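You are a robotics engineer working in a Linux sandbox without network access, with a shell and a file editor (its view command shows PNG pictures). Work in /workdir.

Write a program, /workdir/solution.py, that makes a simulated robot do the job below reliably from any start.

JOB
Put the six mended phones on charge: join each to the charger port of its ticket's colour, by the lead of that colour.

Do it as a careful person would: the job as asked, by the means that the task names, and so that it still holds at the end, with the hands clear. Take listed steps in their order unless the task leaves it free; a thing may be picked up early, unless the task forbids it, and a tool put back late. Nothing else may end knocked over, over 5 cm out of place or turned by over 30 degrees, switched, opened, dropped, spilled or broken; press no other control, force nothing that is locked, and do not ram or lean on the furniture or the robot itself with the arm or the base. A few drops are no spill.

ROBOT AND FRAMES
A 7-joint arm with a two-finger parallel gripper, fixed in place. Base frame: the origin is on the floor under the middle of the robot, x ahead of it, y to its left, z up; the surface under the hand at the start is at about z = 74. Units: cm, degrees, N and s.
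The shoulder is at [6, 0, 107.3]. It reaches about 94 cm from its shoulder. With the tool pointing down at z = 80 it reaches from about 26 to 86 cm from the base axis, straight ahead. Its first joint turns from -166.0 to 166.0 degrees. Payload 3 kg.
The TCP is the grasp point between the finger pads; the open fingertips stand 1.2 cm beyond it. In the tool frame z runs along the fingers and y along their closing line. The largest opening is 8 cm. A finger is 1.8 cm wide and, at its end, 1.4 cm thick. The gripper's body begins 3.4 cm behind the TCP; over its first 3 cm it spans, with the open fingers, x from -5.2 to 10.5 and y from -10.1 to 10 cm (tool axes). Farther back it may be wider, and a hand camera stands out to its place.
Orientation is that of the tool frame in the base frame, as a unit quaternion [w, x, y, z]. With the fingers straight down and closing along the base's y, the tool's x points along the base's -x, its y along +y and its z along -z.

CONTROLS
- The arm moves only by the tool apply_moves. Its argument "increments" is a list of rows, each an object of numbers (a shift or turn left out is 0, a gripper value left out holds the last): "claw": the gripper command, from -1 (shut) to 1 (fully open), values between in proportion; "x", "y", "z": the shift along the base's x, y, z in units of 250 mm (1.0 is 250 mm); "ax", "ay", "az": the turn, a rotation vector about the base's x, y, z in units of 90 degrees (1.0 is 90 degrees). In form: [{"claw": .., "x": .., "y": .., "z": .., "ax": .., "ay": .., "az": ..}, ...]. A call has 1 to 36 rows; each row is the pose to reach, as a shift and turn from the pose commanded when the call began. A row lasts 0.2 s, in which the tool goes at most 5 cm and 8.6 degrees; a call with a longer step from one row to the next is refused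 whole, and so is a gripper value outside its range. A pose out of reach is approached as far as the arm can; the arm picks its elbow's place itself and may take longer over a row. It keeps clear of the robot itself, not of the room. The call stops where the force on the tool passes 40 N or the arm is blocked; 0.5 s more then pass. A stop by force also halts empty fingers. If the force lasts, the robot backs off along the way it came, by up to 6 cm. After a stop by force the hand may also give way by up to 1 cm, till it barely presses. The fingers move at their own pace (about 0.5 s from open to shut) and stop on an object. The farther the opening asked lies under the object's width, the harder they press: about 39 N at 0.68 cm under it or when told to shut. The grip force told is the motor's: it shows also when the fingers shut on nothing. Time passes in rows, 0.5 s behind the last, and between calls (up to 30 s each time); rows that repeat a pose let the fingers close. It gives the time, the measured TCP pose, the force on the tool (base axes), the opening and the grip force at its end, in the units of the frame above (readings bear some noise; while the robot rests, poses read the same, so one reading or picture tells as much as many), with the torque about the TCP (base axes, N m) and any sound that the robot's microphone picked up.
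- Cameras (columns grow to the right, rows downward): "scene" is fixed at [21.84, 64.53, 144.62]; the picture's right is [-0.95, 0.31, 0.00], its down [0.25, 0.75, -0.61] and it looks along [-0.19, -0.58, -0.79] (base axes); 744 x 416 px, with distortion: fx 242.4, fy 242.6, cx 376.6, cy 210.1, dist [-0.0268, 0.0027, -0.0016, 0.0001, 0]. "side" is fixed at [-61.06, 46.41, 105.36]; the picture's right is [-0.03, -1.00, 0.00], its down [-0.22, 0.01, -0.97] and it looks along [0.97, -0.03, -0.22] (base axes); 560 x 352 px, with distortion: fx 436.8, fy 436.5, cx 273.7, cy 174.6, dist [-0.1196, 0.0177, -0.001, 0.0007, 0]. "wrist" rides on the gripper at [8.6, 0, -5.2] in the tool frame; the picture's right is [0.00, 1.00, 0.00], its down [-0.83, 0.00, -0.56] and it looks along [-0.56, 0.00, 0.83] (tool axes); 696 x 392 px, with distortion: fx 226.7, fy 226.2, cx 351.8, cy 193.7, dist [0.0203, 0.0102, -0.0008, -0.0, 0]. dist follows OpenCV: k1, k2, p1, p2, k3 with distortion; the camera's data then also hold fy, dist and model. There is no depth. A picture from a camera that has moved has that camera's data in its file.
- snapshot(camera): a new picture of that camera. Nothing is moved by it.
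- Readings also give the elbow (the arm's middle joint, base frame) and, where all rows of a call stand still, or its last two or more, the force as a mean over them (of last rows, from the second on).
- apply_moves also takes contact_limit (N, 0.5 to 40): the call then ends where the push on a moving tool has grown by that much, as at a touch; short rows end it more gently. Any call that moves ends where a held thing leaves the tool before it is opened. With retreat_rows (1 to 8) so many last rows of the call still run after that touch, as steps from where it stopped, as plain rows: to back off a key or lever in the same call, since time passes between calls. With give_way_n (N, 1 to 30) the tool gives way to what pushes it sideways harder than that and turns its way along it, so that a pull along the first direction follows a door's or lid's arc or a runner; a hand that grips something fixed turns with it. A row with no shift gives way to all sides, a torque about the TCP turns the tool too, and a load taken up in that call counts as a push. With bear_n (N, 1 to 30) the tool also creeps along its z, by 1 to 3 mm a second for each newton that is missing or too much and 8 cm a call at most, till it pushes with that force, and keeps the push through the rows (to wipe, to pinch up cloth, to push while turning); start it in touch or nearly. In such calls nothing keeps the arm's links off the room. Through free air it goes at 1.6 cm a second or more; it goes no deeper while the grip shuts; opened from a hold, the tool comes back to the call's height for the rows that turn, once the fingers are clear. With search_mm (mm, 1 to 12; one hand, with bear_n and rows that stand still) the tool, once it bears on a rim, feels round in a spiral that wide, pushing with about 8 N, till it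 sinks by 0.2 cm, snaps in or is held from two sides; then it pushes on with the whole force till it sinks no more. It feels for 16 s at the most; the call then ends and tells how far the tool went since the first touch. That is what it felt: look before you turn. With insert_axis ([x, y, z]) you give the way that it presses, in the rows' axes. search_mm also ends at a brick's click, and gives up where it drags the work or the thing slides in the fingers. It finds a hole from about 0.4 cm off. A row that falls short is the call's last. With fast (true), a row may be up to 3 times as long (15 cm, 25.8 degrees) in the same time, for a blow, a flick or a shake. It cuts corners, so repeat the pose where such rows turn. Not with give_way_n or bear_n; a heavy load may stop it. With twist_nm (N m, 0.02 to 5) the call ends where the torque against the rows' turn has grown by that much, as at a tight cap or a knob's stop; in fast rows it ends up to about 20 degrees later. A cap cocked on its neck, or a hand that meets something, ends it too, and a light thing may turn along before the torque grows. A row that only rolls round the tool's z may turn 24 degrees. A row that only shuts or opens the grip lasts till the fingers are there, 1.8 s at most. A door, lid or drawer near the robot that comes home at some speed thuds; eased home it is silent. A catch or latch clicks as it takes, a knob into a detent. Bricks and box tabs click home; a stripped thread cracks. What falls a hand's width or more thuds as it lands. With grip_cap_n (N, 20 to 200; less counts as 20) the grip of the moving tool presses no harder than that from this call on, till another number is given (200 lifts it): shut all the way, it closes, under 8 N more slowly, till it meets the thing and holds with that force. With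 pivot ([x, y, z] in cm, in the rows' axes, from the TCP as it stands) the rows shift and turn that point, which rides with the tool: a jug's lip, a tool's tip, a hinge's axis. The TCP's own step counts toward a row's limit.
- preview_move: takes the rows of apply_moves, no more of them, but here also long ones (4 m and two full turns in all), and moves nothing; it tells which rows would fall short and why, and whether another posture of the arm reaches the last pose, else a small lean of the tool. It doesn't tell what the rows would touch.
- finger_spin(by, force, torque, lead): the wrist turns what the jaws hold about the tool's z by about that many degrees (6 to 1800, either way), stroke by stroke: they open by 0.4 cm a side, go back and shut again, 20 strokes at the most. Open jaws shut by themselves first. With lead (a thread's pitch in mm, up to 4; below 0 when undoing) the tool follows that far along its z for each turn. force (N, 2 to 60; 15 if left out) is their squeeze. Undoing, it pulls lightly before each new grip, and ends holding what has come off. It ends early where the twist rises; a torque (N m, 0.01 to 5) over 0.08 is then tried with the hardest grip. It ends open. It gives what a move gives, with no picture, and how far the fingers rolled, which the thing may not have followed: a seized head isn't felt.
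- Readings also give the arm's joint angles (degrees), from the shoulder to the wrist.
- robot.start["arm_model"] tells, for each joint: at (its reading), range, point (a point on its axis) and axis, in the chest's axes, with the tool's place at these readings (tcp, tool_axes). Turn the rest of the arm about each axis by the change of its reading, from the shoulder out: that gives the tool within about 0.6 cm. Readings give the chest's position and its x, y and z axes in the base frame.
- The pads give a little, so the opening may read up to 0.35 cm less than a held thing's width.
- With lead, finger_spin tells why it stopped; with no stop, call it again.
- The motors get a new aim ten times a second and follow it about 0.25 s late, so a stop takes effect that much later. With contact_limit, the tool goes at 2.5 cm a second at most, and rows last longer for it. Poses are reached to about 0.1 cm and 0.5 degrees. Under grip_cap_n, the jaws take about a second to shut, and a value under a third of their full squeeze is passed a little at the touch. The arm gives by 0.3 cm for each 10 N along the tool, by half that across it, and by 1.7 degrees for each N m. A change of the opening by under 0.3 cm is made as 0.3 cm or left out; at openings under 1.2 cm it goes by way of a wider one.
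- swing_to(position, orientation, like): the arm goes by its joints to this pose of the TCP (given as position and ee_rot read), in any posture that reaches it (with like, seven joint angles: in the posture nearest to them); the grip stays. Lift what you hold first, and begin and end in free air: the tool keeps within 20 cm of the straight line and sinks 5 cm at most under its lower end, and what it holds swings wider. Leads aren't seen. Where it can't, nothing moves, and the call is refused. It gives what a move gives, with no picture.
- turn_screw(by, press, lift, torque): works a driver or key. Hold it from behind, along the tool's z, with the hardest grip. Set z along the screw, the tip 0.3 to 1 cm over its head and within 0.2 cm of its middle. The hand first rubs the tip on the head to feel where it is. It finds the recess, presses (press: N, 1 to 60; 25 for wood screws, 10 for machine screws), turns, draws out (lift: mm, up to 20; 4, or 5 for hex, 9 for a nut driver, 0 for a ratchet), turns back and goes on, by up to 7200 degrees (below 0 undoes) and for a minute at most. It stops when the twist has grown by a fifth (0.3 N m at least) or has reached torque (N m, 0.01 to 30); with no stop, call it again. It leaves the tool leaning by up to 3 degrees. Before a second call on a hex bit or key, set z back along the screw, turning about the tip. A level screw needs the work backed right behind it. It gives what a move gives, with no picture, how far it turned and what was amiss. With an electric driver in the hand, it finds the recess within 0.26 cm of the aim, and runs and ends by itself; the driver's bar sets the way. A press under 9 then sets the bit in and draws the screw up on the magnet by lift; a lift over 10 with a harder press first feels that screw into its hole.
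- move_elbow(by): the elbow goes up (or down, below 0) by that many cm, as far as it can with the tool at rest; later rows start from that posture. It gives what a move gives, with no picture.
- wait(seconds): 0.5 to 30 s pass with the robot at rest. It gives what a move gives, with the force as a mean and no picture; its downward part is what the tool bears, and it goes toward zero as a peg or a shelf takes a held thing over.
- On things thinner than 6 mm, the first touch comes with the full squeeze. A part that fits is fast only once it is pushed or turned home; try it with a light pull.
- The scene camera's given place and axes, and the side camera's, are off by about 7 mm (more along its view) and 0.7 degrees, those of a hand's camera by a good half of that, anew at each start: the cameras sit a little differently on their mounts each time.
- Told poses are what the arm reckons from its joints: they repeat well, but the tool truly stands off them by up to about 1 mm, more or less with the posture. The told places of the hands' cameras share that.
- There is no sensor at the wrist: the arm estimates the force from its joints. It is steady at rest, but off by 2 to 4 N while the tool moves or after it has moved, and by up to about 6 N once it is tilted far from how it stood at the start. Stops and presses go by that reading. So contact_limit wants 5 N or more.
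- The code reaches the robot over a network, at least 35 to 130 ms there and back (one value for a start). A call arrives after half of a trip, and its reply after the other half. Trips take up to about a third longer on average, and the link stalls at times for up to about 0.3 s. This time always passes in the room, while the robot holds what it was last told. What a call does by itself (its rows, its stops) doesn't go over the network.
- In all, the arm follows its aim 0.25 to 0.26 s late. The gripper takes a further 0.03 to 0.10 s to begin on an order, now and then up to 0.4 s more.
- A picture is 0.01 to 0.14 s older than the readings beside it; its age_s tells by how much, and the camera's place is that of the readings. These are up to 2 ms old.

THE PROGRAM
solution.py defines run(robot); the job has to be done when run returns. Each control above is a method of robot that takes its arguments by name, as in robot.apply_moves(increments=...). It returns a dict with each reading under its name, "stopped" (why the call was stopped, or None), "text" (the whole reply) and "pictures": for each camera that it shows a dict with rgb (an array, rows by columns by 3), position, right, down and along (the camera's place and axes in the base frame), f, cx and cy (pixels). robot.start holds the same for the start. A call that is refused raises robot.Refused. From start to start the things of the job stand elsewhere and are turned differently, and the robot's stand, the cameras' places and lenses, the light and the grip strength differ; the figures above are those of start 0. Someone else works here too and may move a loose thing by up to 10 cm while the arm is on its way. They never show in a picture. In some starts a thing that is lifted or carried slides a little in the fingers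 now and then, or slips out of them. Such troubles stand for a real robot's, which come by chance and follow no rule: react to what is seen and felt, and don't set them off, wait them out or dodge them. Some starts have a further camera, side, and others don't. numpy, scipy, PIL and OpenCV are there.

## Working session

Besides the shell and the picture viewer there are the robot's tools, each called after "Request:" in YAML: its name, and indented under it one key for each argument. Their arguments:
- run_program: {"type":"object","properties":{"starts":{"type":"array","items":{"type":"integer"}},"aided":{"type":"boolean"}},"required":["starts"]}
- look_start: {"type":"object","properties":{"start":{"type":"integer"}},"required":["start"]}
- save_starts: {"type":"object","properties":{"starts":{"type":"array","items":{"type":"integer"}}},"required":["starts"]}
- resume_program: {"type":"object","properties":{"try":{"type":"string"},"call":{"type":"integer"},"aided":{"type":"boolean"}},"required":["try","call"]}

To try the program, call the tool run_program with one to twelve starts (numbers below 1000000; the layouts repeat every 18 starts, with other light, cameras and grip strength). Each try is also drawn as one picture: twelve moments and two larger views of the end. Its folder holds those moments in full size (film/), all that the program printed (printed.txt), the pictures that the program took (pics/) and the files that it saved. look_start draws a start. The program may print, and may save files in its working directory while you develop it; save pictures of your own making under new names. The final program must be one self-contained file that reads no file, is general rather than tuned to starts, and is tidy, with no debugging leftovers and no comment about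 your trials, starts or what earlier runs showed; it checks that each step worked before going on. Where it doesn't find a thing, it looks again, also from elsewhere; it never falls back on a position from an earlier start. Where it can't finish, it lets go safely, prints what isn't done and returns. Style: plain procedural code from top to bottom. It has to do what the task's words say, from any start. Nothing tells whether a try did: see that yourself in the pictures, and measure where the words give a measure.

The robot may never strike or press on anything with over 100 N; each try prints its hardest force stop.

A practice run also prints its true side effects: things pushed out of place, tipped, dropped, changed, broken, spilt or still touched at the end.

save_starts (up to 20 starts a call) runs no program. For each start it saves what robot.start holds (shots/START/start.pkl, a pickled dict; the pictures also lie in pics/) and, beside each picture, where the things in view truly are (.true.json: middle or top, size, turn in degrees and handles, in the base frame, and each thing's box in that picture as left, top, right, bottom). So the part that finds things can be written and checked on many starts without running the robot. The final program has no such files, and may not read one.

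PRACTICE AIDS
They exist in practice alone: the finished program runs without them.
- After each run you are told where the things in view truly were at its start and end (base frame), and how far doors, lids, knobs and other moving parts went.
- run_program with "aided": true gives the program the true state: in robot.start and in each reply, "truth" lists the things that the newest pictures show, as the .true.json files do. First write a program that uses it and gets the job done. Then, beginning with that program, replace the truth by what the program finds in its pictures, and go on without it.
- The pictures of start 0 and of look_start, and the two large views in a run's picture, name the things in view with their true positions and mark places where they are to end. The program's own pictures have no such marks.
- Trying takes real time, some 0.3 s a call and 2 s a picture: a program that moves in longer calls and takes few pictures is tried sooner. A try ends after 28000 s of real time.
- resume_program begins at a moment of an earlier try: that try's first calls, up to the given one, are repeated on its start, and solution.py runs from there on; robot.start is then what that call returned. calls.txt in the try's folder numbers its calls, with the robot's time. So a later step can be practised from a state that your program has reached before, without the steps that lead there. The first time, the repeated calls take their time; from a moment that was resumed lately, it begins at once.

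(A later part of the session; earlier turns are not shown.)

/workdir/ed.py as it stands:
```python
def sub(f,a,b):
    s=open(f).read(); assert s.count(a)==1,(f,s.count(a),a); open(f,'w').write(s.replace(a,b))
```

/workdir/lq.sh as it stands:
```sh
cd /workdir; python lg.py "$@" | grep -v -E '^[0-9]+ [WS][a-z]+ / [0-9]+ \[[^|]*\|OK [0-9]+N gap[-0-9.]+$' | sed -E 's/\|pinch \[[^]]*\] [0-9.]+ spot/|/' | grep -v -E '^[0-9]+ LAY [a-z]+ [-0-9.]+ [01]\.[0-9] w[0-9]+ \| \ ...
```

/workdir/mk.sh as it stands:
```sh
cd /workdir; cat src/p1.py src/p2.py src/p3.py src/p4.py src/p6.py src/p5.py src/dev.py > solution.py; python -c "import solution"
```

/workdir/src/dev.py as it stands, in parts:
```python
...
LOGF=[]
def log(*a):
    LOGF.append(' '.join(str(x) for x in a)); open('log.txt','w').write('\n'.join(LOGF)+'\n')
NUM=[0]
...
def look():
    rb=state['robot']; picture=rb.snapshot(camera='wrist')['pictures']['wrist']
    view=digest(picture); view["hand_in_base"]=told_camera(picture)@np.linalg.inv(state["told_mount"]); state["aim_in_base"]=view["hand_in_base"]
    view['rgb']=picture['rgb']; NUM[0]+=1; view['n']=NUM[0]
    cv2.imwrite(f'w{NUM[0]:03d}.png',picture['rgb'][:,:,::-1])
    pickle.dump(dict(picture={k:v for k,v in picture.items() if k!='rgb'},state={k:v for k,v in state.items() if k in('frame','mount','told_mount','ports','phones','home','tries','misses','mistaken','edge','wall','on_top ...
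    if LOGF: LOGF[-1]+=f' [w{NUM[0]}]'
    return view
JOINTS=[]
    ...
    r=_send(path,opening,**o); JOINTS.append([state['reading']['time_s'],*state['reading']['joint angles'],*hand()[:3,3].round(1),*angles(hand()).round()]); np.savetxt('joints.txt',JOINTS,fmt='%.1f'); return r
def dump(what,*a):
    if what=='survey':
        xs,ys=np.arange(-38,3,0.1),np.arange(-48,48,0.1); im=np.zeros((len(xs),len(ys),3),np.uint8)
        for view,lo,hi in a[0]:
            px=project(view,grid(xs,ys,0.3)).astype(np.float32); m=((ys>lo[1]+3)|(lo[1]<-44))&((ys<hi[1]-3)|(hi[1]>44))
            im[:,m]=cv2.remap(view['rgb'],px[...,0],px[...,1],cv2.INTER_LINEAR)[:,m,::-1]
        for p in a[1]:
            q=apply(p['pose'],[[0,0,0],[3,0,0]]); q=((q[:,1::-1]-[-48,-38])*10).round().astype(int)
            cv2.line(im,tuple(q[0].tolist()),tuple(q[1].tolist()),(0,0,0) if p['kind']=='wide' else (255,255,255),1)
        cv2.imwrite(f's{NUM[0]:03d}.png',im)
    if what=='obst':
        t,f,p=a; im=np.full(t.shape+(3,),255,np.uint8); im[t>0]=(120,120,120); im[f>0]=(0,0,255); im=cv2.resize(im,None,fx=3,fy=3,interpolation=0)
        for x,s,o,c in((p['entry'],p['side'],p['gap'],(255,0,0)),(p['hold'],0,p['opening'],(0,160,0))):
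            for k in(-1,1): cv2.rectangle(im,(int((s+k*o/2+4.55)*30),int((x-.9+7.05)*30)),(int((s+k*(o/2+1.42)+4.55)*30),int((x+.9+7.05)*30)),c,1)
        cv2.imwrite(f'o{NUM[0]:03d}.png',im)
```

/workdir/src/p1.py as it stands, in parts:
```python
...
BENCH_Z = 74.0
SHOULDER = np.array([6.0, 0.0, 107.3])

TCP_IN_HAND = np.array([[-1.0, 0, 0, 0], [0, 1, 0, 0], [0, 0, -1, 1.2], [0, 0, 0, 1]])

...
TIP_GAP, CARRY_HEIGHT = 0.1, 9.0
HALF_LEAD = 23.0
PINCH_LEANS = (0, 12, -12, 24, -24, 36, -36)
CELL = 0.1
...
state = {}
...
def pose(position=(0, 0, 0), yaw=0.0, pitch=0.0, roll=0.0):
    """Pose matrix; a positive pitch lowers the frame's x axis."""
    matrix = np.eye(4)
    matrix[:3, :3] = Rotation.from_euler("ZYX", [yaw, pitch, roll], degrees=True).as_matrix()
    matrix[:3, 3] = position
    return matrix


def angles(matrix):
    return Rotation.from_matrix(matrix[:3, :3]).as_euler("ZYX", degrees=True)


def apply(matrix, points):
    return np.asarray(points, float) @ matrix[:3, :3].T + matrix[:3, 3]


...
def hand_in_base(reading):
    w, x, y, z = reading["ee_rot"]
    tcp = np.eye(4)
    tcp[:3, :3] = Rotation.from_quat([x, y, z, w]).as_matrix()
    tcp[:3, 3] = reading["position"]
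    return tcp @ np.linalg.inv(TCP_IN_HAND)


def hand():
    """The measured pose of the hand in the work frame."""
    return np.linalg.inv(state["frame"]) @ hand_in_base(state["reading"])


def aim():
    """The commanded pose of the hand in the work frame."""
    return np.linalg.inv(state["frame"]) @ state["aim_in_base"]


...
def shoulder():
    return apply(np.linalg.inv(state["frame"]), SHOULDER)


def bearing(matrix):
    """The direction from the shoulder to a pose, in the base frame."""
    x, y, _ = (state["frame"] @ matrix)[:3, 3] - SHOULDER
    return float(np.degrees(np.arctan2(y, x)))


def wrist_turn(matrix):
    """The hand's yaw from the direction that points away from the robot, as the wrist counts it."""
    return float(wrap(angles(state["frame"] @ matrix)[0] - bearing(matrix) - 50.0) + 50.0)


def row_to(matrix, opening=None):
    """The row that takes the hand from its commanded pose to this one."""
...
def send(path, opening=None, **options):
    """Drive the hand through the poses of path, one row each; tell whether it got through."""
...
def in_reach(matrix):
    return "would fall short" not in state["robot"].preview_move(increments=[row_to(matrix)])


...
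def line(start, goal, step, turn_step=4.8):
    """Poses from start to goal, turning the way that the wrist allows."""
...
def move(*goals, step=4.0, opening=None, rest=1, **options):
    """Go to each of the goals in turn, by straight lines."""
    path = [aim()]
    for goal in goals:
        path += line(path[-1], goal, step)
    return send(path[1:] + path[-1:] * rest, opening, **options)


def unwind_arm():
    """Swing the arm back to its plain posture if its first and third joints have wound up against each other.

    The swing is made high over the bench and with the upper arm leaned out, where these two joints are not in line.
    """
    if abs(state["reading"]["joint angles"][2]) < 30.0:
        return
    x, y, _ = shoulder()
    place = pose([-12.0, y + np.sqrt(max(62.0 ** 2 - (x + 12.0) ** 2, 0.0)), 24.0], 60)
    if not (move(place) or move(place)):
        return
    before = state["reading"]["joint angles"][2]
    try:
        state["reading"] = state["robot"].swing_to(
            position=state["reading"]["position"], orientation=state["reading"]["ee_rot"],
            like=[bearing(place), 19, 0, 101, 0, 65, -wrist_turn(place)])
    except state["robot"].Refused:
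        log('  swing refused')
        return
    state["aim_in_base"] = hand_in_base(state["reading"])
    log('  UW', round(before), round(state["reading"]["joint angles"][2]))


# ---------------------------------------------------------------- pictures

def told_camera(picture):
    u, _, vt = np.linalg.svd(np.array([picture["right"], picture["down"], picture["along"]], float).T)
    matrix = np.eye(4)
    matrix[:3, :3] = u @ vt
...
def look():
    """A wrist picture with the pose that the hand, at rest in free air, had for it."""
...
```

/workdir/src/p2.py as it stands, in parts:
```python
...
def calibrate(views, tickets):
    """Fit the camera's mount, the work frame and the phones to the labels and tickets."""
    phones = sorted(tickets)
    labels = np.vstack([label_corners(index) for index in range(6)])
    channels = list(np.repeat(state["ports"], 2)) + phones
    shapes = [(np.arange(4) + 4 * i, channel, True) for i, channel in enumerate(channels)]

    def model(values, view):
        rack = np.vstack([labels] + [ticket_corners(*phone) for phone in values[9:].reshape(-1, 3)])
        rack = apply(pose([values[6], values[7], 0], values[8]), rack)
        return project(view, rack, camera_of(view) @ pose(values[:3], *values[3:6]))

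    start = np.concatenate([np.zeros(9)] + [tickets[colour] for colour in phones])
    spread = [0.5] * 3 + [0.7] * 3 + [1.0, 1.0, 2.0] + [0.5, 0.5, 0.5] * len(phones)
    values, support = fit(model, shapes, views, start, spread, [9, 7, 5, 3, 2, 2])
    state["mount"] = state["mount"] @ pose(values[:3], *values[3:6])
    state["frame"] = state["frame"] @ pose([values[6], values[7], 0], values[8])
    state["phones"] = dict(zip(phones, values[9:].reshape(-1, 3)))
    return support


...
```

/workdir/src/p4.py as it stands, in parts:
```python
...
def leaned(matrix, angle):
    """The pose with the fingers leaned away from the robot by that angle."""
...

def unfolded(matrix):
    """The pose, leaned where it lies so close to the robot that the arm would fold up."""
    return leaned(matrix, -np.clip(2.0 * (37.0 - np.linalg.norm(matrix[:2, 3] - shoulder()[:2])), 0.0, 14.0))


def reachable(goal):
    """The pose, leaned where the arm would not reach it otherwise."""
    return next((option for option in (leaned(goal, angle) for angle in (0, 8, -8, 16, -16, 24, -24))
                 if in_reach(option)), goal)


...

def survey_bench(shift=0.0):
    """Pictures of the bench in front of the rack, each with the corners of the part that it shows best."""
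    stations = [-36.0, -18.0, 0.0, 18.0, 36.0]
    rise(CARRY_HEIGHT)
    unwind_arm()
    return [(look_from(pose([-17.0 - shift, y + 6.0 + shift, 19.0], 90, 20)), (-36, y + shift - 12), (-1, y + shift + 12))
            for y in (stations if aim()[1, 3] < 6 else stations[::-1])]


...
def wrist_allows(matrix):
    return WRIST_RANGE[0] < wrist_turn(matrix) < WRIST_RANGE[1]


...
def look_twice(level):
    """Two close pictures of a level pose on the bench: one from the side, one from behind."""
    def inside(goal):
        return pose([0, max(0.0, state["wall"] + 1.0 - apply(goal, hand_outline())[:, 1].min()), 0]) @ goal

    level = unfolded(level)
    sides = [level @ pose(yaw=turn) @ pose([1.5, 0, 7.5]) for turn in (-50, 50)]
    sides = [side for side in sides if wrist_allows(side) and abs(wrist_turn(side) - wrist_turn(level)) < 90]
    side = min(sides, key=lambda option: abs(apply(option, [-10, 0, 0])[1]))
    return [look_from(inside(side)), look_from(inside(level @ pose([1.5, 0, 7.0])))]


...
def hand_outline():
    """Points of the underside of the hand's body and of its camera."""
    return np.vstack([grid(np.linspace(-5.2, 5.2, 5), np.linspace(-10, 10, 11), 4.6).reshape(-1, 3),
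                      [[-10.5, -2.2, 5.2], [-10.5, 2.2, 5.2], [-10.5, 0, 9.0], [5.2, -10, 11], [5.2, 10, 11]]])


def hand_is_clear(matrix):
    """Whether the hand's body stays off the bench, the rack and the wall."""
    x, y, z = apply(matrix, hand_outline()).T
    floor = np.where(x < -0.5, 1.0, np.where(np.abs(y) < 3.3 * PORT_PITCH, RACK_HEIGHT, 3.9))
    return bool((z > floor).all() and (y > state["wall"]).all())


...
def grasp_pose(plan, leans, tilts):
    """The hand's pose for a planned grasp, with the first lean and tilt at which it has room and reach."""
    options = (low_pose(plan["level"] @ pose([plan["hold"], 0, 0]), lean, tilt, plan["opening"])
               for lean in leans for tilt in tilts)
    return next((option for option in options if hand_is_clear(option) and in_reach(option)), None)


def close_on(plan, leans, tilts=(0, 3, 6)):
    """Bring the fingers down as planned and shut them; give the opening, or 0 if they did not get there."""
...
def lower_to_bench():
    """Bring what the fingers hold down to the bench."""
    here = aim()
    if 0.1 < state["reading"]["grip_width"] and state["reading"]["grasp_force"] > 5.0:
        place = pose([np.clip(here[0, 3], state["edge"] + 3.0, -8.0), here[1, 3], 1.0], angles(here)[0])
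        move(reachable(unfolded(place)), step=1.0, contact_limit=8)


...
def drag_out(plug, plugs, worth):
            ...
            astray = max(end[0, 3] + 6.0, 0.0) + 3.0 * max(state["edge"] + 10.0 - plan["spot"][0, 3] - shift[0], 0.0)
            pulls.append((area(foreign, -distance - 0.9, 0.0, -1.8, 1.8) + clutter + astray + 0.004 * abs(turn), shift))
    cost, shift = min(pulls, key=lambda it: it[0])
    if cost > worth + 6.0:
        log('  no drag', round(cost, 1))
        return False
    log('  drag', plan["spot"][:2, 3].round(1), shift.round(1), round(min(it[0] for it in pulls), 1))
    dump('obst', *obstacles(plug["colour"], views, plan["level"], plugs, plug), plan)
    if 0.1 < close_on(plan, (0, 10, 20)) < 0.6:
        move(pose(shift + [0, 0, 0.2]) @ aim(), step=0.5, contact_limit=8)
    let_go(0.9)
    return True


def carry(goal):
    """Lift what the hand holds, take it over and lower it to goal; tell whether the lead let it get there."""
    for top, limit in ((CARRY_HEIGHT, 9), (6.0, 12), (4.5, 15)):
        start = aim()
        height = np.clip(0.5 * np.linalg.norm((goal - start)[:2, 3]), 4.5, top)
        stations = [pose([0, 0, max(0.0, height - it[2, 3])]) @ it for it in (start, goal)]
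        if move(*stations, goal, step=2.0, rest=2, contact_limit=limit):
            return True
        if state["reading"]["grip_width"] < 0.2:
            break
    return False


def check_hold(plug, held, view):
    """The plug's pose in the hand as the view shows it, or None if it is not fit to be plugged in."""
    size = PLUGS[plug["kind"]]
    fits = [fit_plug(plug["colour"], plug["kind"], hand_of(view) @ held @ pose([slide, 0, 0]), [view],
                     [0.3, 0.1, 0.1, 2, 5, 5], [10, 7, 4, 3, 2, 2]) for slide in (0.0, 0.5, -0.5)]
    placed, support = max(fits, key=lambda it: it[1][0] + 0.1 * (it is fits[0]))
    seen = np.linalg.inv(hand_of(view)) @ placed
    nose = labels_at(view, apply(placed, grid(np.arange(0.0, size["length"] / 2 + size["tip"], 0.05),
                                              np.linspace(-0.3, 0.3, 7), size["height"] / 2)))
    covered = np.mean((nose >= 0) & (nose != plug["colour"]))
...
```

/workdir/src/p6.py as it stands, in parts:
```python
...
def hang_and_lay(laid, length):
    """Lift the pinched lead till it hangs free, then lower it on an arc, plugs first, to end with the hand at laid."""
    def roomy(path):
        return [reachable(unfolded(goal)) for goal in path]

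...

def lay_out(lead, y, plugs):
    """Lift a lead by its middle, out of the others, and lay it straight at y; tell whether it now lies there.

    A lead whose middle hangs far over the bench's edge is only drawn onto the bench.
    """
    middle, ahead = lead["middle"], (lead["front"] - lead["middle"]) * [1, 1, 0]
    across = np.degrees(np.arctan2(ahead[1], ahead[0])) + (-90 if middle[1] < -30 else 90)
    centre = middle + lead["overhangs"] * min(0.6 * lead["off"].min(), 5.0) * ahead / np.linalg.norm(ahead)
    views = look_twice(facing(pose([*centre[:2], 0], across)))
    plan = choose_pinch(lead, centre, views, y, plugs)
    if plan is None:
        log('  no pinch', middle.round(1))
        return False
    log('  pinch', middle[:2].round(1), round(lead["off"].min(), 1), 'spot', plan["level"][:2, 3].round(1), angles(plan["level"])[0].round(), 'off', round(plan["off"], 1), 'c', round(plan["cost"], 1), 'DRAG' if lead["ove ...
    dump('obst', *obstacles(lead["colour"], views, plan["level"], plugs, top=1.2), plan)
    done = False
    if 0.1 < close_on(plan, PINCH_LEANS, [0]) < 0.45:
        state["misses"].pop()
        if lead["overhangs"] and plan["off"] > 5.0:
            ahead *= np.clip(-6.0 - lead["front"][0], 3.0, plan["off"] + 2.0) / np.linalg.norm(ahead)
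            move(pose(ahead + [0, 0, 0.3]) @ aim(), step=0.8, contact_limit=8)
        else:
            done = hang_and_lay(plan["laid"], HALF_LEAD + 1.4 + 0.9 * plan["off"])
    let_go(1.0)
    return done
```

```bash
cd /workdir && python - <<'E'
from ed import sub
s=open('src/p1.py').read()
a=s.index('def unwind_arm():'); b=s.index('# ---------------------------------------------------------------- pictures')
s=s[:a]+'''def unwind_arm():
    """With the hand at rest in free air, bring the arm back to its plain posture if it has wound away from it."""
    reading = state["reading"]
    if abs(reading["joint angles"][2]) > 22.0 and hand()[2, 3] > 5.5:
        try:
            state["reading"] = state["robot"].swing_to(position=reading["position"], orientation=reading["ee_rot"],
                                                       like=[bearing(hand()), 0, 0, 130, 0, 50, -wrist_turn(hand())])
        except state["robot"].Refused:
            log('  swing refused', reading["joint angles"])
            return
        state["aim_in_base"] = hand_in_base(state["reading"])
        log('  UW', round(reading["joint angles"][2]), round(state["reading"]["joint angles"][2]))


def travel(goal, step=4.0, opening=None):
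    """Go through free air in legs short enough for the arm to keep its posture; tell whether the hand got there."""
    for _ in range(2):
        path = line(aim(), goal, step)
        through = True
        for leg in np.array_split(np.array(path), np.ceil(len(path) * step / 48.0)):
            through = through and send([*leg, leg[-1]], opening)
            unwind_arm()
        if through or "left the tool" in state["reading"]["text"]:
            break
    return through


'''+s[b:]
open('src/p1.py','w').write(s)
sub('src/p1.py','''    return "would fall short" not in state["robot"].preview_move(increments=[row_to(matrix)])
''','''    """Whether the arm gets the hand there without folding up."""
    x, y, z = apply(np.linalg.inv(matrix), shoulder())
    return (np.hypot(np.hypot(x, y) - WRIST_OFFSET, z - HAND_LENGTH) > LEAST_REACH
            and "would fall short" not in state["robot"].preview_move(increments=[row_to(matrix)]))


def holding():
    return state["reading"]["grip_width"] > 0.08 and state["reading"]["grasp_force"] > 5.0
''')
sub('src/p1.py','SHOULDER = np.array([6.0, 0.0, 107.3])\n','SHOULDER = np.array([6.0, 0.0, 107.3])\nHAND_LENGTH, WRIST_OFFSET, LEAST_REACH = 21.9, 8.8, 25.0\n')
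sub('src/p1.py','PINCH_LEANS = (0, 12, -12, 24, -24, 36, -36)','LEANS = (0, 8, -8, 15, -15, 21, -21, 27, -27, 33, -33)')
s=open('src/p4.py').read()
a=s.index('def unfolded(matrix):'); b=s.index('def survey_bench')
s=s[:a]+'''def reachable(origin, offset=np.eye(4)):
    """The pose at offset from origin, leaned about origin where the arm would not reach it otherwise."""
    options = (leaned(origin, angle) @ offset for angle in LEANS)
    return next((option for option in options if in_reach(option)), origin @ offset)


def look_from(goal):
    travel(goal, opening=8.0)
    return look()


def rise(height):
    """Lift the hand to that height, and away from the robot where it is close to it."""
    here = aim()
    if here[2, 3] < height:
        move(reachable(pose([max(-25.0 - here[0, 3], 0.0), 0, height - here[2, 3]]) @ here), step=2.0, rest=0)
        unwind_arm()


'''+s[b:]
open('src/p4.py','w').write(s)
sub('src/p4.py','''    stations = [-36.0, -18.0, 0.0, 18.0, 36.0]
    rise(CARRY_HEIGHT)
    unwind_arm()
    return [(look_from(pose([-17.0 - shift, y + 6.0 + shift, 19.0], 90, 20)), (-36, y + shift - 12), (-1, y + shift + 12))
''','''    stations = np.linspace(-state["span"] - 3.8, state["span"] + 3.8, 5) + shift
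    rise(CARRY_HEIGHT)
    return [(look_from(reachable(pose([-17.0 - shift, y + 6.0, 19.0], 90, 20))), (-36, y - 12), (-1, y + 12))
''')
sub('src/p4.py','''    def inside(goal):
        return pose([0, max(0.0, state["wall"] + 1.0 - apply(goal, hand_outline())[:, 1].min()), 0]) @ goal

    level = unfolded(level)
    sides = [level @ pose(yaw=turn) @ pose([1.5, 0, 7.5]) for turn in (-50, 50)]
    sides = [side for side in sides if wrist_allows(side) and abs(wrist_turn(side) - wrist_turn(level)) < 90]
    side = min(sides, key=lambda option: abs(apply(option, [-10, 0, 0])[1]))
    return [look_from(inside(side)), look_from(inside(level @ pose([1.5, 0, 7.0])))]
''','''    sides = [level @ pose(yaw=turn) for turn in (-50, 50)]
    sides = [side for side in sides if wrist_allows(side) and abs(wrist_turn(side) - wrist_turn(level)) < 90]
    side = min(sides, key=lambda option: abs(apply(option, [-8.5, 0, 0])[1]))
    goals = [reachable(side, pose([1.5, 0, 7.5])), reachable(level, pose([1.5, 0, 7.0]))]
    return [look_from(pose([0, max(0.0, state["wall"] + 1.0 - apply(goal, hand_outline())[:, 1].min()), 0]) @ goal)
            for goal in goals]
''')
sub('src/p4.py','''    return next((option for option in options if hand_is_clear(option) and in_reach(option)), None)''','''    return next((option for option in options
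                 if hand_is_clear(option) and in_reach(pose([0, 0, 5.0]) @ option) and in_reach(option)), None)''')
sub('src/p4.py','''    if 0.1 < state["reading"]["grip_width"] and state["reading"]["grasp_force"] > 5.0:
        place = pose([np.clip(here[0, 3], state["edge"] + 3.0, -8.0), here[1, 3], 1.0], angles(here)[0])
        move(reachable(unfolded(place)), step=1.0, contact_limit=8)''','''    if holding():
        place = pose([np.clip(here[0, 3], state["edge"] + 3.0, -8.0), here[1, 3], 1.5], angles(here)[0])
        move(reachable(place), step=1.0, contact_limit=8)''')
sub('src/p4.py','close_on(plan, (0, 10, 20))','close_on(plan, LEANS, [0])')
sub('src/p4.py','''        if state["reading"]["grip_width"] < 0.2:
            break''','''        if not holding():
            break''')
s=open('src/p6.py').read().replace('PINCH_LEANS','LEANS')
a=s.index('    def roomy(path):'); b=s.index('def lay_out(')
s=s[:a]+'''    start = aim()
    y, yaw = max(start[1, 3], state["wall"] + 12.0), angles(start)[0]
    lift = [pose(start[:3, 3] + [0, 0, 4.0], yaw), pose([max(start[0, 3], -25.0), y, length], yaw),
            pose([-18.0, y, length + 6.0], yaw)]
    if not move(*map(reachable, lift), step=1.0, rest=0, contact_limit=8):
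        if holding():
            move(pose([0, 0, 0.5]) @ start, step=1.0, contact_limit=12)
        return False
    arc = [pose([(length - 1.0) * (1 - np.sin(angle)), 0, 0.2 + max(length * np.cos(angle), 1.3)]) @ laid
           for angle in np.radians(np.arange(10, 91, 10))]
    unwind_arm()
    if (holding() and travel(reachable(pose([-18.0, laid[1, 3], length + 6.0], angles(laid)[0])), step=1.6)
            and move(reachable(pose([0, 0, 3.0]) @ arc[0]), step=1.6, rest=3) and move(*map(reachable, arc), step=1.3)):
        return holding()
    lower_to_bench()
    return False


'''+s[b:]
open('src/p6.py','w').write(s)
sub('src/p2.py','''    state["phones"] = dict(zip(phones, values[9:].reshape(-1, 3)))
''','''    state["phones"] = dict(zip(phones, values[9:].reshape(-1, 3)))
    state["span"] = np.abs(values[10::3]).max()
''')
sub('src/dev.py',"'on_top','lays')","'on_top','lays','span')")
sub('src/dev.py','''def dump(what,*a):''','''_uw=unwind_arm
def unwind_arm():
    r=state['reading']; _uw()
    if r is not state['reading']: JOINTS.append([-state['reading']['time_s'],*state['reading']['joint angles'],*hand()[:3,3].round(1),*angles(hand()).round()])
def dump(what,*a):''')
sub('src/dev.py',"    if LOGF: LOGF[-1]+=f' [w{NUM[0]}]'","    L=[i for i,l in enumerate(LOGF) if not l.startswith('  UW')]\n    if L: LOGF[L[-1]]+=f' [w{NUM[0]}]'")
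E
grep -n unfolded src/*.py; sh mk.sh
```

```text
(no output)
```

Request:
run_program:
  starts: [45,48,41,24]

```text
start 45: the program ran to its end; ended at 2012 s after 1505 calls; force stops 0; side effects: none; picture: runs/025_start45/film.png
truly, at the start (base frame, cm): yellow lead middle [12.0, 41.5, 74.2]; wide yellow plug middle [22.2, 48.6, 74.4], turned -67.0 degrees; slim yellow plug middle [24.2, 43.8, 74.3], turned -67.0 degrees; red lead middle [-7.9, 66.8, 74.2]; wide red plug middle [2.9, 73.0, 74.4], turned -72.0 degrees; slim red plug middle [4.4, 68.0, 74.3], turned -72.0 degrees; green lead middle [30.2, 19.2, 74.4]; wide green plug middle [34.5, 31.3, 74.4], turned -33.0 degrees; slim green plug middle [39.2, 27.3, 74.3], turned -31.0 degrees; purple lead middle [1.2, 48.8, 74.2]; wide purple plug middle [7.8, 59.3, 74.4], turned -44.0 degrees; slim purple plug middle [11.5, 55.6, 74.3], turned -44.0 degrees; orange lead middle [30.8, 16.6, 74.3]; wide orange plug middle [40.9, 23.8, 74.5], turned -59.0 degrees; slim orange plug middle [42.9, 19.0, 74.3], turned -63.0 degrees; blue lead middle [28.9, 31.6, 74.2]
truly, at the end (base frame, cm): yellow lead middle [14.3, 59.2, 75.9]; wide yellow plug middle [30.8, 54.3, 76.4], turned -46.0 degrees; slim yellow plug middle [9.3, 75.8, 76.6], turned -37.0 degrees; red lead middle [13.6, 57.0, 75.0]; wide red plug middle [26.5, 58.7, 76.4], turned -46.0 degrees; slim red plug middle [15.4, 69.8, 76.6], turned -40.0 degrees; green lead middle [19.8, 50.9, 75.2]; wide green plug middle [32.9, 52.2, 76.4], turned -49.0 degrees; slim green plug middle [21.4, 63.7, 76.6], turned -40.0 degrees; purple lead middle [34.0, 34.9, 75.3]; wide purple plug middle [37.5, 47.6, 76.4], turned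 -41.0 degrees; slim purple plug middle [42.6, 42.6, 76.6], turned -45.0 degrees; orange lead middle [32.8, 23.9, 74.3]; wide orange plug middle [25.4, 15.0, 64.1], turned -37.0 degrees; slim orange plug middle [48.7, 36.6, 76.6], turned -46.0 degrees; blue lead middle [38.3, 33.5, 75.6]
home 11 t 2011.8

start 48: the program ran to its end; ended at 1420 s after 1012 calls; force stops 0; side effects: none; picture: runs/025_start48/film.png
truly, at the start (base frame, cm): yellow lead middle [39.9, 8.6, 74.2]; wide yellow plug middle [52.2, 6.7, 74.4], turned -111.0 degrees; slim yellow plug middle [50.3, 1.8, 74.3], turned -111.0 degrees; red lead middle [30.2, 33.2, 74.2]; wide red plug middle [41.9, 28.9, 74.4], turned -122.0 degrees; slim red plug middle [39.1, 24.5, 74.3], turned -122.0 degrees; green lead middle [32.1, -16.9, 74.2]; wide green plug middle [43.2, -11.5, 74.4], turned -76.0 degrees; slim green plug middle [44.5, -16.5, 74.3], turned -76.0 degrees; purple lead middle [36.4, 21.3, 74.2]; wide purple plug middle [47.6, 15.9, 74.4], turned -128.0 degrees; slim purple plug middle [44.4, 11.8, 74.3], turned -128.0 degrees; orange lead middle [35.9, -38.5, 74.2]; wide orange plug middle [46.2, -31.5, 74.4], turned -68.0 degrees; slim orange plug middle [48.1, -36.3, 74.3], turned -68.0 degrees; blue lead middle [38.0, -6.6, 74.2]
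truly, at the end (base frame, cm): yellow lead middle [47.4, 16.5, 76.1]; wide yellow plug middle [55.2, 1.5, 76.4], turned -90.0 degrees; slim yellow plug middle [55.2, 32.0, 76.6], turned -82.0 degrees; red lead middle [44.8, 15.8, 75.0]; wide red plug middle [55.1, 7.9, 76.4], turned -95.0 degrees; slim red plug middle [55.2, 23.4, 76.6], turned -84.0 degrees; green lead middle [45.0, 7.0, 75.0]; wide green plug middle [55.2, -1.4, 76.3], turned -94.0 degrees; slim green plug middle [55.2, 14.9, 76.6], turned -88.0 degrees; purple lead middle [43.3, -11.1, 75.1]; wide purple plug middle [55.2, -7.8, 76.4], turned -87.0 degrees; slim purple plug middle [55.3, -15.0, 76.6], turned -90.0 degrees; orange lead middle [45.5, -9.4, 75.1]; wide orange plug middle [55.2, 4.6, 76.4], turned -88.0 degrees; slim orange plug middle [55.3, -23.6, 76.6], turned -92.0 degrees; blue lead middle [45.9, -17.1, 75.4]
home 12 t 1420.2

start 41: the program ran to its end; ended at 1349 s after 994 calls; force stops 0; side effects: none; picture: runs/025_start41/film.png
truly, at the start (base frame, cm): yellow lead middle [15.7, 47.5, 74.3]; wide yellow plug middle [25.9, 54.6, 74.4], turned -66.0 degrees; slim yellow plug middle [27.9, 49.9, 74.3], turned -67.0 degrees; red lead middle [-5.3, 60.4, 74.2]; wide red plug middle [3.3, 69.4, 74.4], turned -56.0 degrees; slim red plug middle [6.2, 65.1, 74.3], turned -56.0 degrees; green lead middle [26.6, 21.3, 74.2]; wide green plug middle [31.9, 32.6, 74.4], turned -36.0 degrees; slim green plug middle [35.9, 29.4, 74.3], turned -40.0 degrees; purple lead middle [11.8, 51.6, 74.3]; wide purple plug middle [13.4, 63.7, 74.4], turned -20.0 degrees; slim purple plug middle [18.3, 62.4, 74.3], turned -19.0 degrees; orange lead middle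 [43.1, 12.2, 74.2]; wide orange plug middle [47.3, 23.9, 74.4], turned -32.0 degrees; slim orange plug middle [51.7, 21.1, 74.3], turned -32.0 degrees; blue lead middle [22.5, 31.0, 74.2]
truly, at the end (base frame, cm): yellow lead middle [14.5, 59.9, 76.2]; wide yellow plug middle [30.8, 54.3, 76.4], turned -45.0 degrees; slim yellow plug middle [9.2, 76.1, 76.6], turned -45.0 degrees; red lead middle [13.6, 57.1, 75.1]; wide red plug middle [26.5, 58.7, 76.4], turned -46.0 degrees; slim red plug middle [15.3, 69.9, 76.6], turned -44.0 degrees; green lead middle [20.2, 50.9, 75.3]; wide green plug middle [33.1, 52.0, 76.4], turned -41.0 degrees; slim green plug middle [21.4, 63.9, 76.6], turned -44.0 degrees; purple lead middle [32.5, 35.8, 75.1]; wide purple plug middle [37.5, 47.6, 76.4], turned -42.0 degrees; slim purple plug middle [42.6, 42.6, 76.6], turned -44.0 degrees; orange lead middle [31.8, 39.9, 75.0]; wide orange plug middle [28.5, 56.5, 76.3], turned -49.0 degrees; slim orange plug middle [48.7, 36.6, 76.6], turned -46.0 degrees; blue lead middle [38.1, 33.1, 75.4]
home 12 t 1349.2

start 24: the program ran to its end; ended at 1260 s after 915 calls; force stops 0; side effects: none; picture: runs/025_start24/film.png
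truly, at the start (base frame, cm): yellow lead middle [12.6, 41.2, 74.2]; wide yellow plug middle [17.7, 52.0, 74.4], turned -44.0 degrees; slim yellow plug middle [22.5, 49.4, 74.3], turned -39.0 degrees; red lead middle [-10.0, 65.6, 74.2]; wide red plug middle [1.3, 70.8, 74.4], turned -77.0 degrees; slim red plug middle [2.4, 65.7, 74.3], turned -77.0 degrees; green lead middle [29.8, 24.9, 74.2]; wide green plug middle [38.0, 34.2, 74.4], turned -54.0 degrees; slim green plug middle [41.1, 30.0, 74.3], turned -54.0 degrees; purple lead middle [3.1, 39.1, 74.0]; wide purple plug middle [11.1, 49.9, 74.4], turned -45.0 degrees; slim purple plug middle [14.2, 42.9, 74.4], turned -50.0 degrees; orange lead middle [32.4, 12.0, 74.1]; wide orange plug middle [37.8, 23.2, 74.4], turned -38.0 degrees; slim orange plug middle [41.9, 20.0, 74.3], turned -38.0 degrees; blue lead middle [19.4, 34.1, 74.2]
truly, at the end (base frame, cm): yellow lead middle [14.2, 59.3, 76.1]; wide yellow plug middle [30.8, 54.3, 76.4], turned -46.0 degrees; slim yellow plug middle [9.3, 75.9, 76.6], turned -41.0 degrees; red lead middle [13.5, 57.1, 75.1]; wide red plug middle [26.4, 58.7, 76.4], turned -47.0 degrees; slim red plug middle [15.4, 69.9, 76.6], turned -42.0 degrees; green lead middle [20.5, 50.1, 75.1]; wide green plug middle [33.1, 52.0, 76.3], turned -42.0 degrees; slim green plug middle [21.5, 63.6, 76.6], turned -37.0 degrees; purple lead middle [31.6, 36.5, 75.1]; wide purple plug middle [37.4, 47.5, 76.4], turned -40.0 degrees; slim purple plug middle [42.5, 42.6, 76.6], turned -45.0 degrees; orange lead middle [31.9, 39.8, 75.1]; wide orange plug middle [28.6, 56.5, 76.4], turned -48.0 degrees; slim orange plug middle [48.7, 36.6, 76.6], turned -45.0 degrees; blue lead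 middle [37.9, 33.2, 75.4]
home 12 t 1259.7
```

```bash
cd /workdir; cp -r src old/src_025; W=230 sh lq.sh 025_start45 025_start48 025_start41 025_start24; python - <<'E'
import numpy as np
for r in (45,48,41,24):
    j=np.loadtxt(f'runs/025_start{r}/joints.txt'); print(j[:,1:8].min(0).round(),j[:,1:8].max(0).round(),(j[:,0]<0).sum())
E
```

```text
== 025_start45
 |UW -24 21
1 Wred / 11 [-7.1 34.5 0.4] [10 0 0] w22 |OK 16N gap0.12 |UW -24 22
2 LAY green 32.0 0.0 w30 | [-26.5 -25.9] -172.0 off 10.2 c 6.4 DRAG |UW 35 22
3 LAY orange -32.0 0.0 w37 | [-32 -16.9] 39.0 off 0.6 c 0.2 90.0 |G0.02 |UW -31 21
4 LAY purple -34.0 2.8 w44 | [-32.3 15.8] 172.0 off 4.6 c 0.5 90.0 |UW -22 -22
6 Spurple / 9 [-16.5 -39.9 0.3] [-70 0 0] w59 |no grasp pose
7 Spurple / 9 [-16.5 -39.9 0.3] [-70 0 0] w66 |UW -24 -24 |UW -27 -27 |no grasp pose
8 Spurple / 9 [-16.5 -39.9 0.3] [-70 0 0] w73 |UW -28 -25 |UW -29 -26 |no grasp pose
9 Spurple / 9 [-16.5 -40 0.3] [-70 0 0] w80 |no grasp pose
10 Spurple / 9 [-16.5 -39.9 0.3] [-70 0 0] w87 |UW -23 -23 |UW -27 -27 |P0.82 e-2.25 h-0.3 |no grasp pose
11 Spurple / 9 [-16.5 -39.9 0.3] [-70 0 0] w94 |P1.12 e2.5 h-0.3 |no grasp pose
12 LAY orange -32.0 0.0 w101 | [-31.4 -16.3] 30.0 off 1.4 c 0.6 90.0 |UW -31 -31
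13 Sorange / 9 [-14.1 -30.4 0.6] [-20 0 90] w108 |I z0.64 p-1 r-89 s0.92 |P2.71 e2.25 h-0.3 |G0.62 |put down [-8 -23.8 0]
14 Sorange / 9 [-7.9 -23.9 0.6] [0 0 90] w115 |UW -23 -20 |I z0.58 p0 r90 s0.95 |G0.62 |put down [-7 -33 0]
15 LAY green 32.0 0.0 w122 |UW -25 -25 | [-26.8 -32.7] 127.0 off 0.2 c 0.5 90.0
16 Sgreen / 9 [-9.2 29.7 0.3] [10 0 0] w129 |H dx0.05 dz0.02 p1 r0 s0.46 c0.0 g1.12 w |OK 10N gap0.01 |UW -26 22
19 Syellow / 7 [-9.7 28.8 0.3] [10 0 0] w152 |OK 10N gap0.09 |UW -28 21
21 LAY orange -34.0 2.8 w168 | [-27.2 -29.4] -4.0 off 7.3 c 2.0 90.0 |STOP[-27.16 -29.44 0.49]
22 LAY blue -22.0 3.1 w175 | [-27.9 -12.7] 101.0 off 0.6 c 0.3 90.0 |G0.07
23 Worange / 5 [-20.5 -40.5 0.4] [-90 0 0] w182 |UW -23 -27 |UW -33 -23 |I z0.75 p-0 r35 s0.89 |G1.65 |put down [-12.4 -2.6 0]
24 LAY blue -34.0 2.7 w189 | [-28.2 -11.6] 88.0 off 1.3 c 0.6 90.0 |UW 22 22
25 Wblue / 5 [-17.2 -28.8 0.4] [-20 0 0] w196 |UW -30 -27 |I z0.74 p-4 r14 s0.92 |P4.34 e-2.5 h-0.8 |H dx0.36 dz-0.01 p-4 r-0 s0.69 c0.0 g1.52 w |OK 17N gap0.19
26 Sblue / 4 [-12.9 -29.8 0.3] [-50 0 0] w204 |UW -25 -25 |OK 10N gap-0.2
27 Sorange / 3 [-12.1 -8.4 0.3] [70 0 0] w212 |I z1.02 p-8 r102 s0.57 |P1.82 e1.5 h-0.3 |G0.77 |put down [-7 -15 0]
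28 LAY orange -32.0 8.0 w219 | [-12.3 -17.7] 85.0 off 15.3 c 3.8 90.0 |STOP[-12.24 -17.63 0.41]
29 LAY orange -26.5 7.7 w226 | [-12.5 -18.8] 84.0 off 14.0 c 2.8 90.0
30 Sorange / 2 [-16 -28 0.3] [-20 0 0] w233 |UW -24 -24 |I z0.67 p7 r-6 s0.87 |P5.46 e2.5 h-0.3 |H dx-0.28 dz-0.04 p-3 r-2 s0.58 c0.0 g1.14 w |OK 10N gap0.08
31 Spurple / 1 [-16.5 -33.3 0.3] [-70 0 0] w241 |UW -26 -26 |OK 10N gap-0.07
== 025_start48
0 LAY red 32.0 0.0 w12 |UW -44 -38 |UW -23 -23 | [-32 39.3] 3.0 off 2.5 c 0.5 90.0
5 Wgreen / 9 [-7.6 30.9 0.4] [30 0 0] w50 |OK 15N gap0.11 |UW 25 25
6 Worange / 8 [-10.2 -31.6 0.4] [20 0 0] w58 |UW -25 -25 |OK 21N gap0.02 |UW 32 21
7 Sorange / 7 [-9.3 -26.7 0.3] [-70 0 0] w66 |UW -22 -22 |UW -28 43 |OK 11N gap-0.1 |UW 36 -19
9 Wpurple / 6 [-9.6 -29.5 0.4] [-10 0 0] w81 |UW -30 -20 |OK 13N gap0.02 |UW 30 19
10 Spurple / 5 [-9.1 -36 0.3] [-60 0 0] w89 |UW -23 -17 |STOP[-2.18 -15.07 2.56] |OK 9N gap0.12 |UW 26 18
11 LAY blue -32.0 0.0 w97 | [-26.4 -3.3] 29.0 off 0.0 c 0.2 90.0 |G0.13 |UW 31 18
12 LAY yellow 32.0 0.0 w104 | [-25.5 10.7] 68.0 off 0.6 c 0.3 90.0 |UW -33 22
13 Syellow / 4 [-8.2 32.5 0.3] [0 0 0] w111 |P2.75 e2.0 h-0.3 |OK 9N gap0.03 |UW -28 20
14 Wyellow / 3 [-6.4 37 0.4] [0 0 0] w119 |OK 16N gap0.14 |UW 25 25
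15 LAY blue -32.0 0.1 w127 | [-30.1 3.2] 28.0 off 3.5 c 1.3 90.0 |G0.13
16 Wblue / 2 [-13.1 -25.2 0.4] [20 0 0] w134 |UW -29 22 |UW 29 -21 |P0.95 e1.0 h-0.2 |STOP[-12.2 -24.94 0.11] |STOP[-2.59 -4.68 2.63] |landed 0.0 0.0 [0.01 -0 0.48] |OK 11N gap0.06 |UW -30 22 |UW 29 19
17 Sblue / 1 [-8.1 -26.3 0.3] [-40 0 0] w142 |UW -27 -21 |UW -27 -22 |OK 9N gap0.07
== 025_start41
 |UW -23 22
0 Worange / 12 [-11.1 -31.6 0.4] [10 0 0] w14 |G1.48 |H dx-0.22 dz-0.06 p-5 r1 s0.73 c0.0 g1.48 w |OK 12N gap0.31
1 Sorange / 10 [-11.3 -27.4 0.3] [-80 0 0] w22 |G1.09 |OK 8N gap-0.02
2 Sred / 10 [-10.8 26.6 0.3] [-10 0 0] w30 |G1.09 |OK 9N gap-0.09 |UW -25 21
3 Wred / 9 [-9.7 31.8 0.4] [0 0 0] w38 |G1.48 |OK 12N gap0.03 |UW -23 21
4 LAY purple -32.5 0.2 w46 |UW 37 -24 | [-19.8 8.7] 28.0 off 5.7 c 3.1 -90.0
5 Wpurple / 8 [-9.6 -31.8 0.4] [10 0 0] w53 |G1.48 |OK 17N gap0.1
6 Spurple / 7 [-16.9 -37.5 0.3] [-80 0 0] w61 |UW -26 -26 |UW -33 -22 |OK 7N gap0.11
7 LAY green 32.5 0.2 w69 | [-32 -22.2] -174.0 off 5.8 c 0.5 DRAG |G0.08
9 Wblue / 6 [-8.2 -34.5 0.4] [10 0 0] w83 |G1.48 |OK 18N gap0.06
10 Sblue / 5 [-9.6 -33.7 0.3] [-70 0 0] w91 |UW -24 -19 |UW -27 -23 |G1.09 |OK 9N gap-0.11
11 LAY green 32.5 0.2 w99 | [-31.2 -22.1] -172.0 off 6.4 c 1.0 DRAG
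12 LAY green 32.5 0.2 w106 | [-28 -27] 168.0 off 1.1 c 0.3 90.0 |UW -34 21
13 Sgreen / 4 [-10.5 26.4 0.3] [0 0 0] w113 |G1.09 |OK 18N gap-0.07
14 Wgreen / 3 [-8.2 32.6 0.4] [20 0 0] w121 |G1.48 |OK 9N gap0.03 |UW -22 22 |UW 36 16
15 LAY yellow 32.5 0.2 w129 | [-26 4.1] 150.0 off 0.1 c 0.2 90.0 |UW -33 22
16 Syellow / 2 [-12.7 25.1 0.3] [-10 0 0] w136 |G1.09 |OK 10N gap0.04 |UW -23 21
17 Wyellow / 1 [-4.5 33.5 0.4] [-20 0 0] w144 |P9.48 e1.75 h-0.8 |DP[11.0 6.0 2.3 0.6 0.2 0.3 0.4 0.4 0.5 0.5 0.6 0.7 0.7 0.8 0.8 0.9 1.0 1.0 1.1 1.1] 7.5 |drag [-9 35.3] [-5.5 2.4 -0] 0.0 |UW -23 21
18 Wyellow / 1 [-6.7 37.9 0.4] [0 0 0] w153 |G1.48 |STOP[-2.73 1.52 2.67] |landed 0.0 0.0 [-0.12 0.02 0.46] |OK 13N gap0.06
== 025_start24
 |UW -23 21
1 Wred / 11 [-9.1 34.5 0.4] [20 0 0] w22 |OK 17N gap0.03 |UW -26 22
2 LAY green 32.0 0.1 w30 | [-31.6 -16.4] 66.0 off 1.1 c 0.5 90.0 |G0.12 |UW -33 22
3 Sgreen / 10 [-7.9 34.9 0.3] [0 0 0] w37 |P1.35 e1.25 h-0.3 |OK 8N gap-0.02 |UW -24 22
4 Wgreen / 9 [-8.8 37.6 0.4] [50 0 0] w45 |OK 13N gap-0.03 |UW -24 21
5 LAY purple -32.0 0.0 w53 | [-32.2 13.6] -13.0 off 9.0 c 0.6 DRAG
7 Sorange / 6 [-16.1 -25.8 0.3] [-80 0 0] w68 |OK 8N gap-0.17 |UW 24 24
8 LAY purple -32.5 0.2 w76 | [-30.9 13.8] 24.0 off 0.1 c 0.2 90.0 |G0.27 |UW 25 25
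9 Wpurple / 6 [-10.8 -28.4 0.4] [-10 0 0] w83 |UW -25 -25 |OK 9N gap0.05
11 LAY blue -32.5 0.2 w99 | [-32.7 -4] 90.0 off 0.1 c 0.0 90.0 |G0.12
12 Wblue / 4 [-9.1 -28 0.4] [0 0 0] w106 |UW -25 -18 |OK 9N gap-0.06
15 Syellow / 2 [-9.9 27.6 0.3] [0 0 0] w129 |OK 9N gap-0.16 |UW -22 21
16 Wyellow / 1 [-7.7 35.9 0.4] [-10 0 0] w137 |STOP[-2.57 1.47 2.62] |landed 0.0 0.0 [0.02 -0.08 0.46] |OK 8N gap-0.02
[  14.  -31.  -33.   29.  -70.   -8. -191.] [104.  67.  39. 168.  76. 102.  72.] 47
[ -67.  -45.  -60.  113.  -52.  -19. -190.] [101.  36.  46. 174.  75.  71.  73.] 58
[  -7.  -27.  -37.   30.  -41.    4. -196.] [120.  67.  41. 167.  35. 101.  81.] 32
[  13.  -34.  -48.   30.  -52.   -3. -122.] [105.  66.  39. 167.  48. 101.  77.] 24
```

```bash
cd /workdir && cat ms.py; python ms.py 025_start45 3 4 5 6 13 21 22 23 24 27 28 29 30 31
```

```text
import sys,glob,cv2,numpy as np
run=sys.argv[1]; fs=sorted(glob.glob(f'runs/{run}/s[0-9]*.png'))
idx=[int(a) for a in sys.argv[2:]] or range(len(fs))
ims=[]
for i in idx:
    im=cv2.imread(fs[i])
    if len(idx)>8: im=cv2.resize(im,None,fx=0.53,fy=0.53,interpolation=cv2.INTER_AREA)
    else: im=cv2.resize(im,None,fx=0.78,fy=0.78,interpolation=cv2.INTER_AREA)
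    cv2.putText(im,f'{i} {fs[i][-8:-4]}',(3,14),0,0.5,(255,0,255),1); ims.append(im)
nc=3 if len(idx)>8 else 2
while len(ims)%nc: ims.append(ims[0]*0)
cv2.imwrite('v/a.png',np.vstack([np.hstack(ims[i:i+nc]) for i in range(0,len(ims),nc)]))
```

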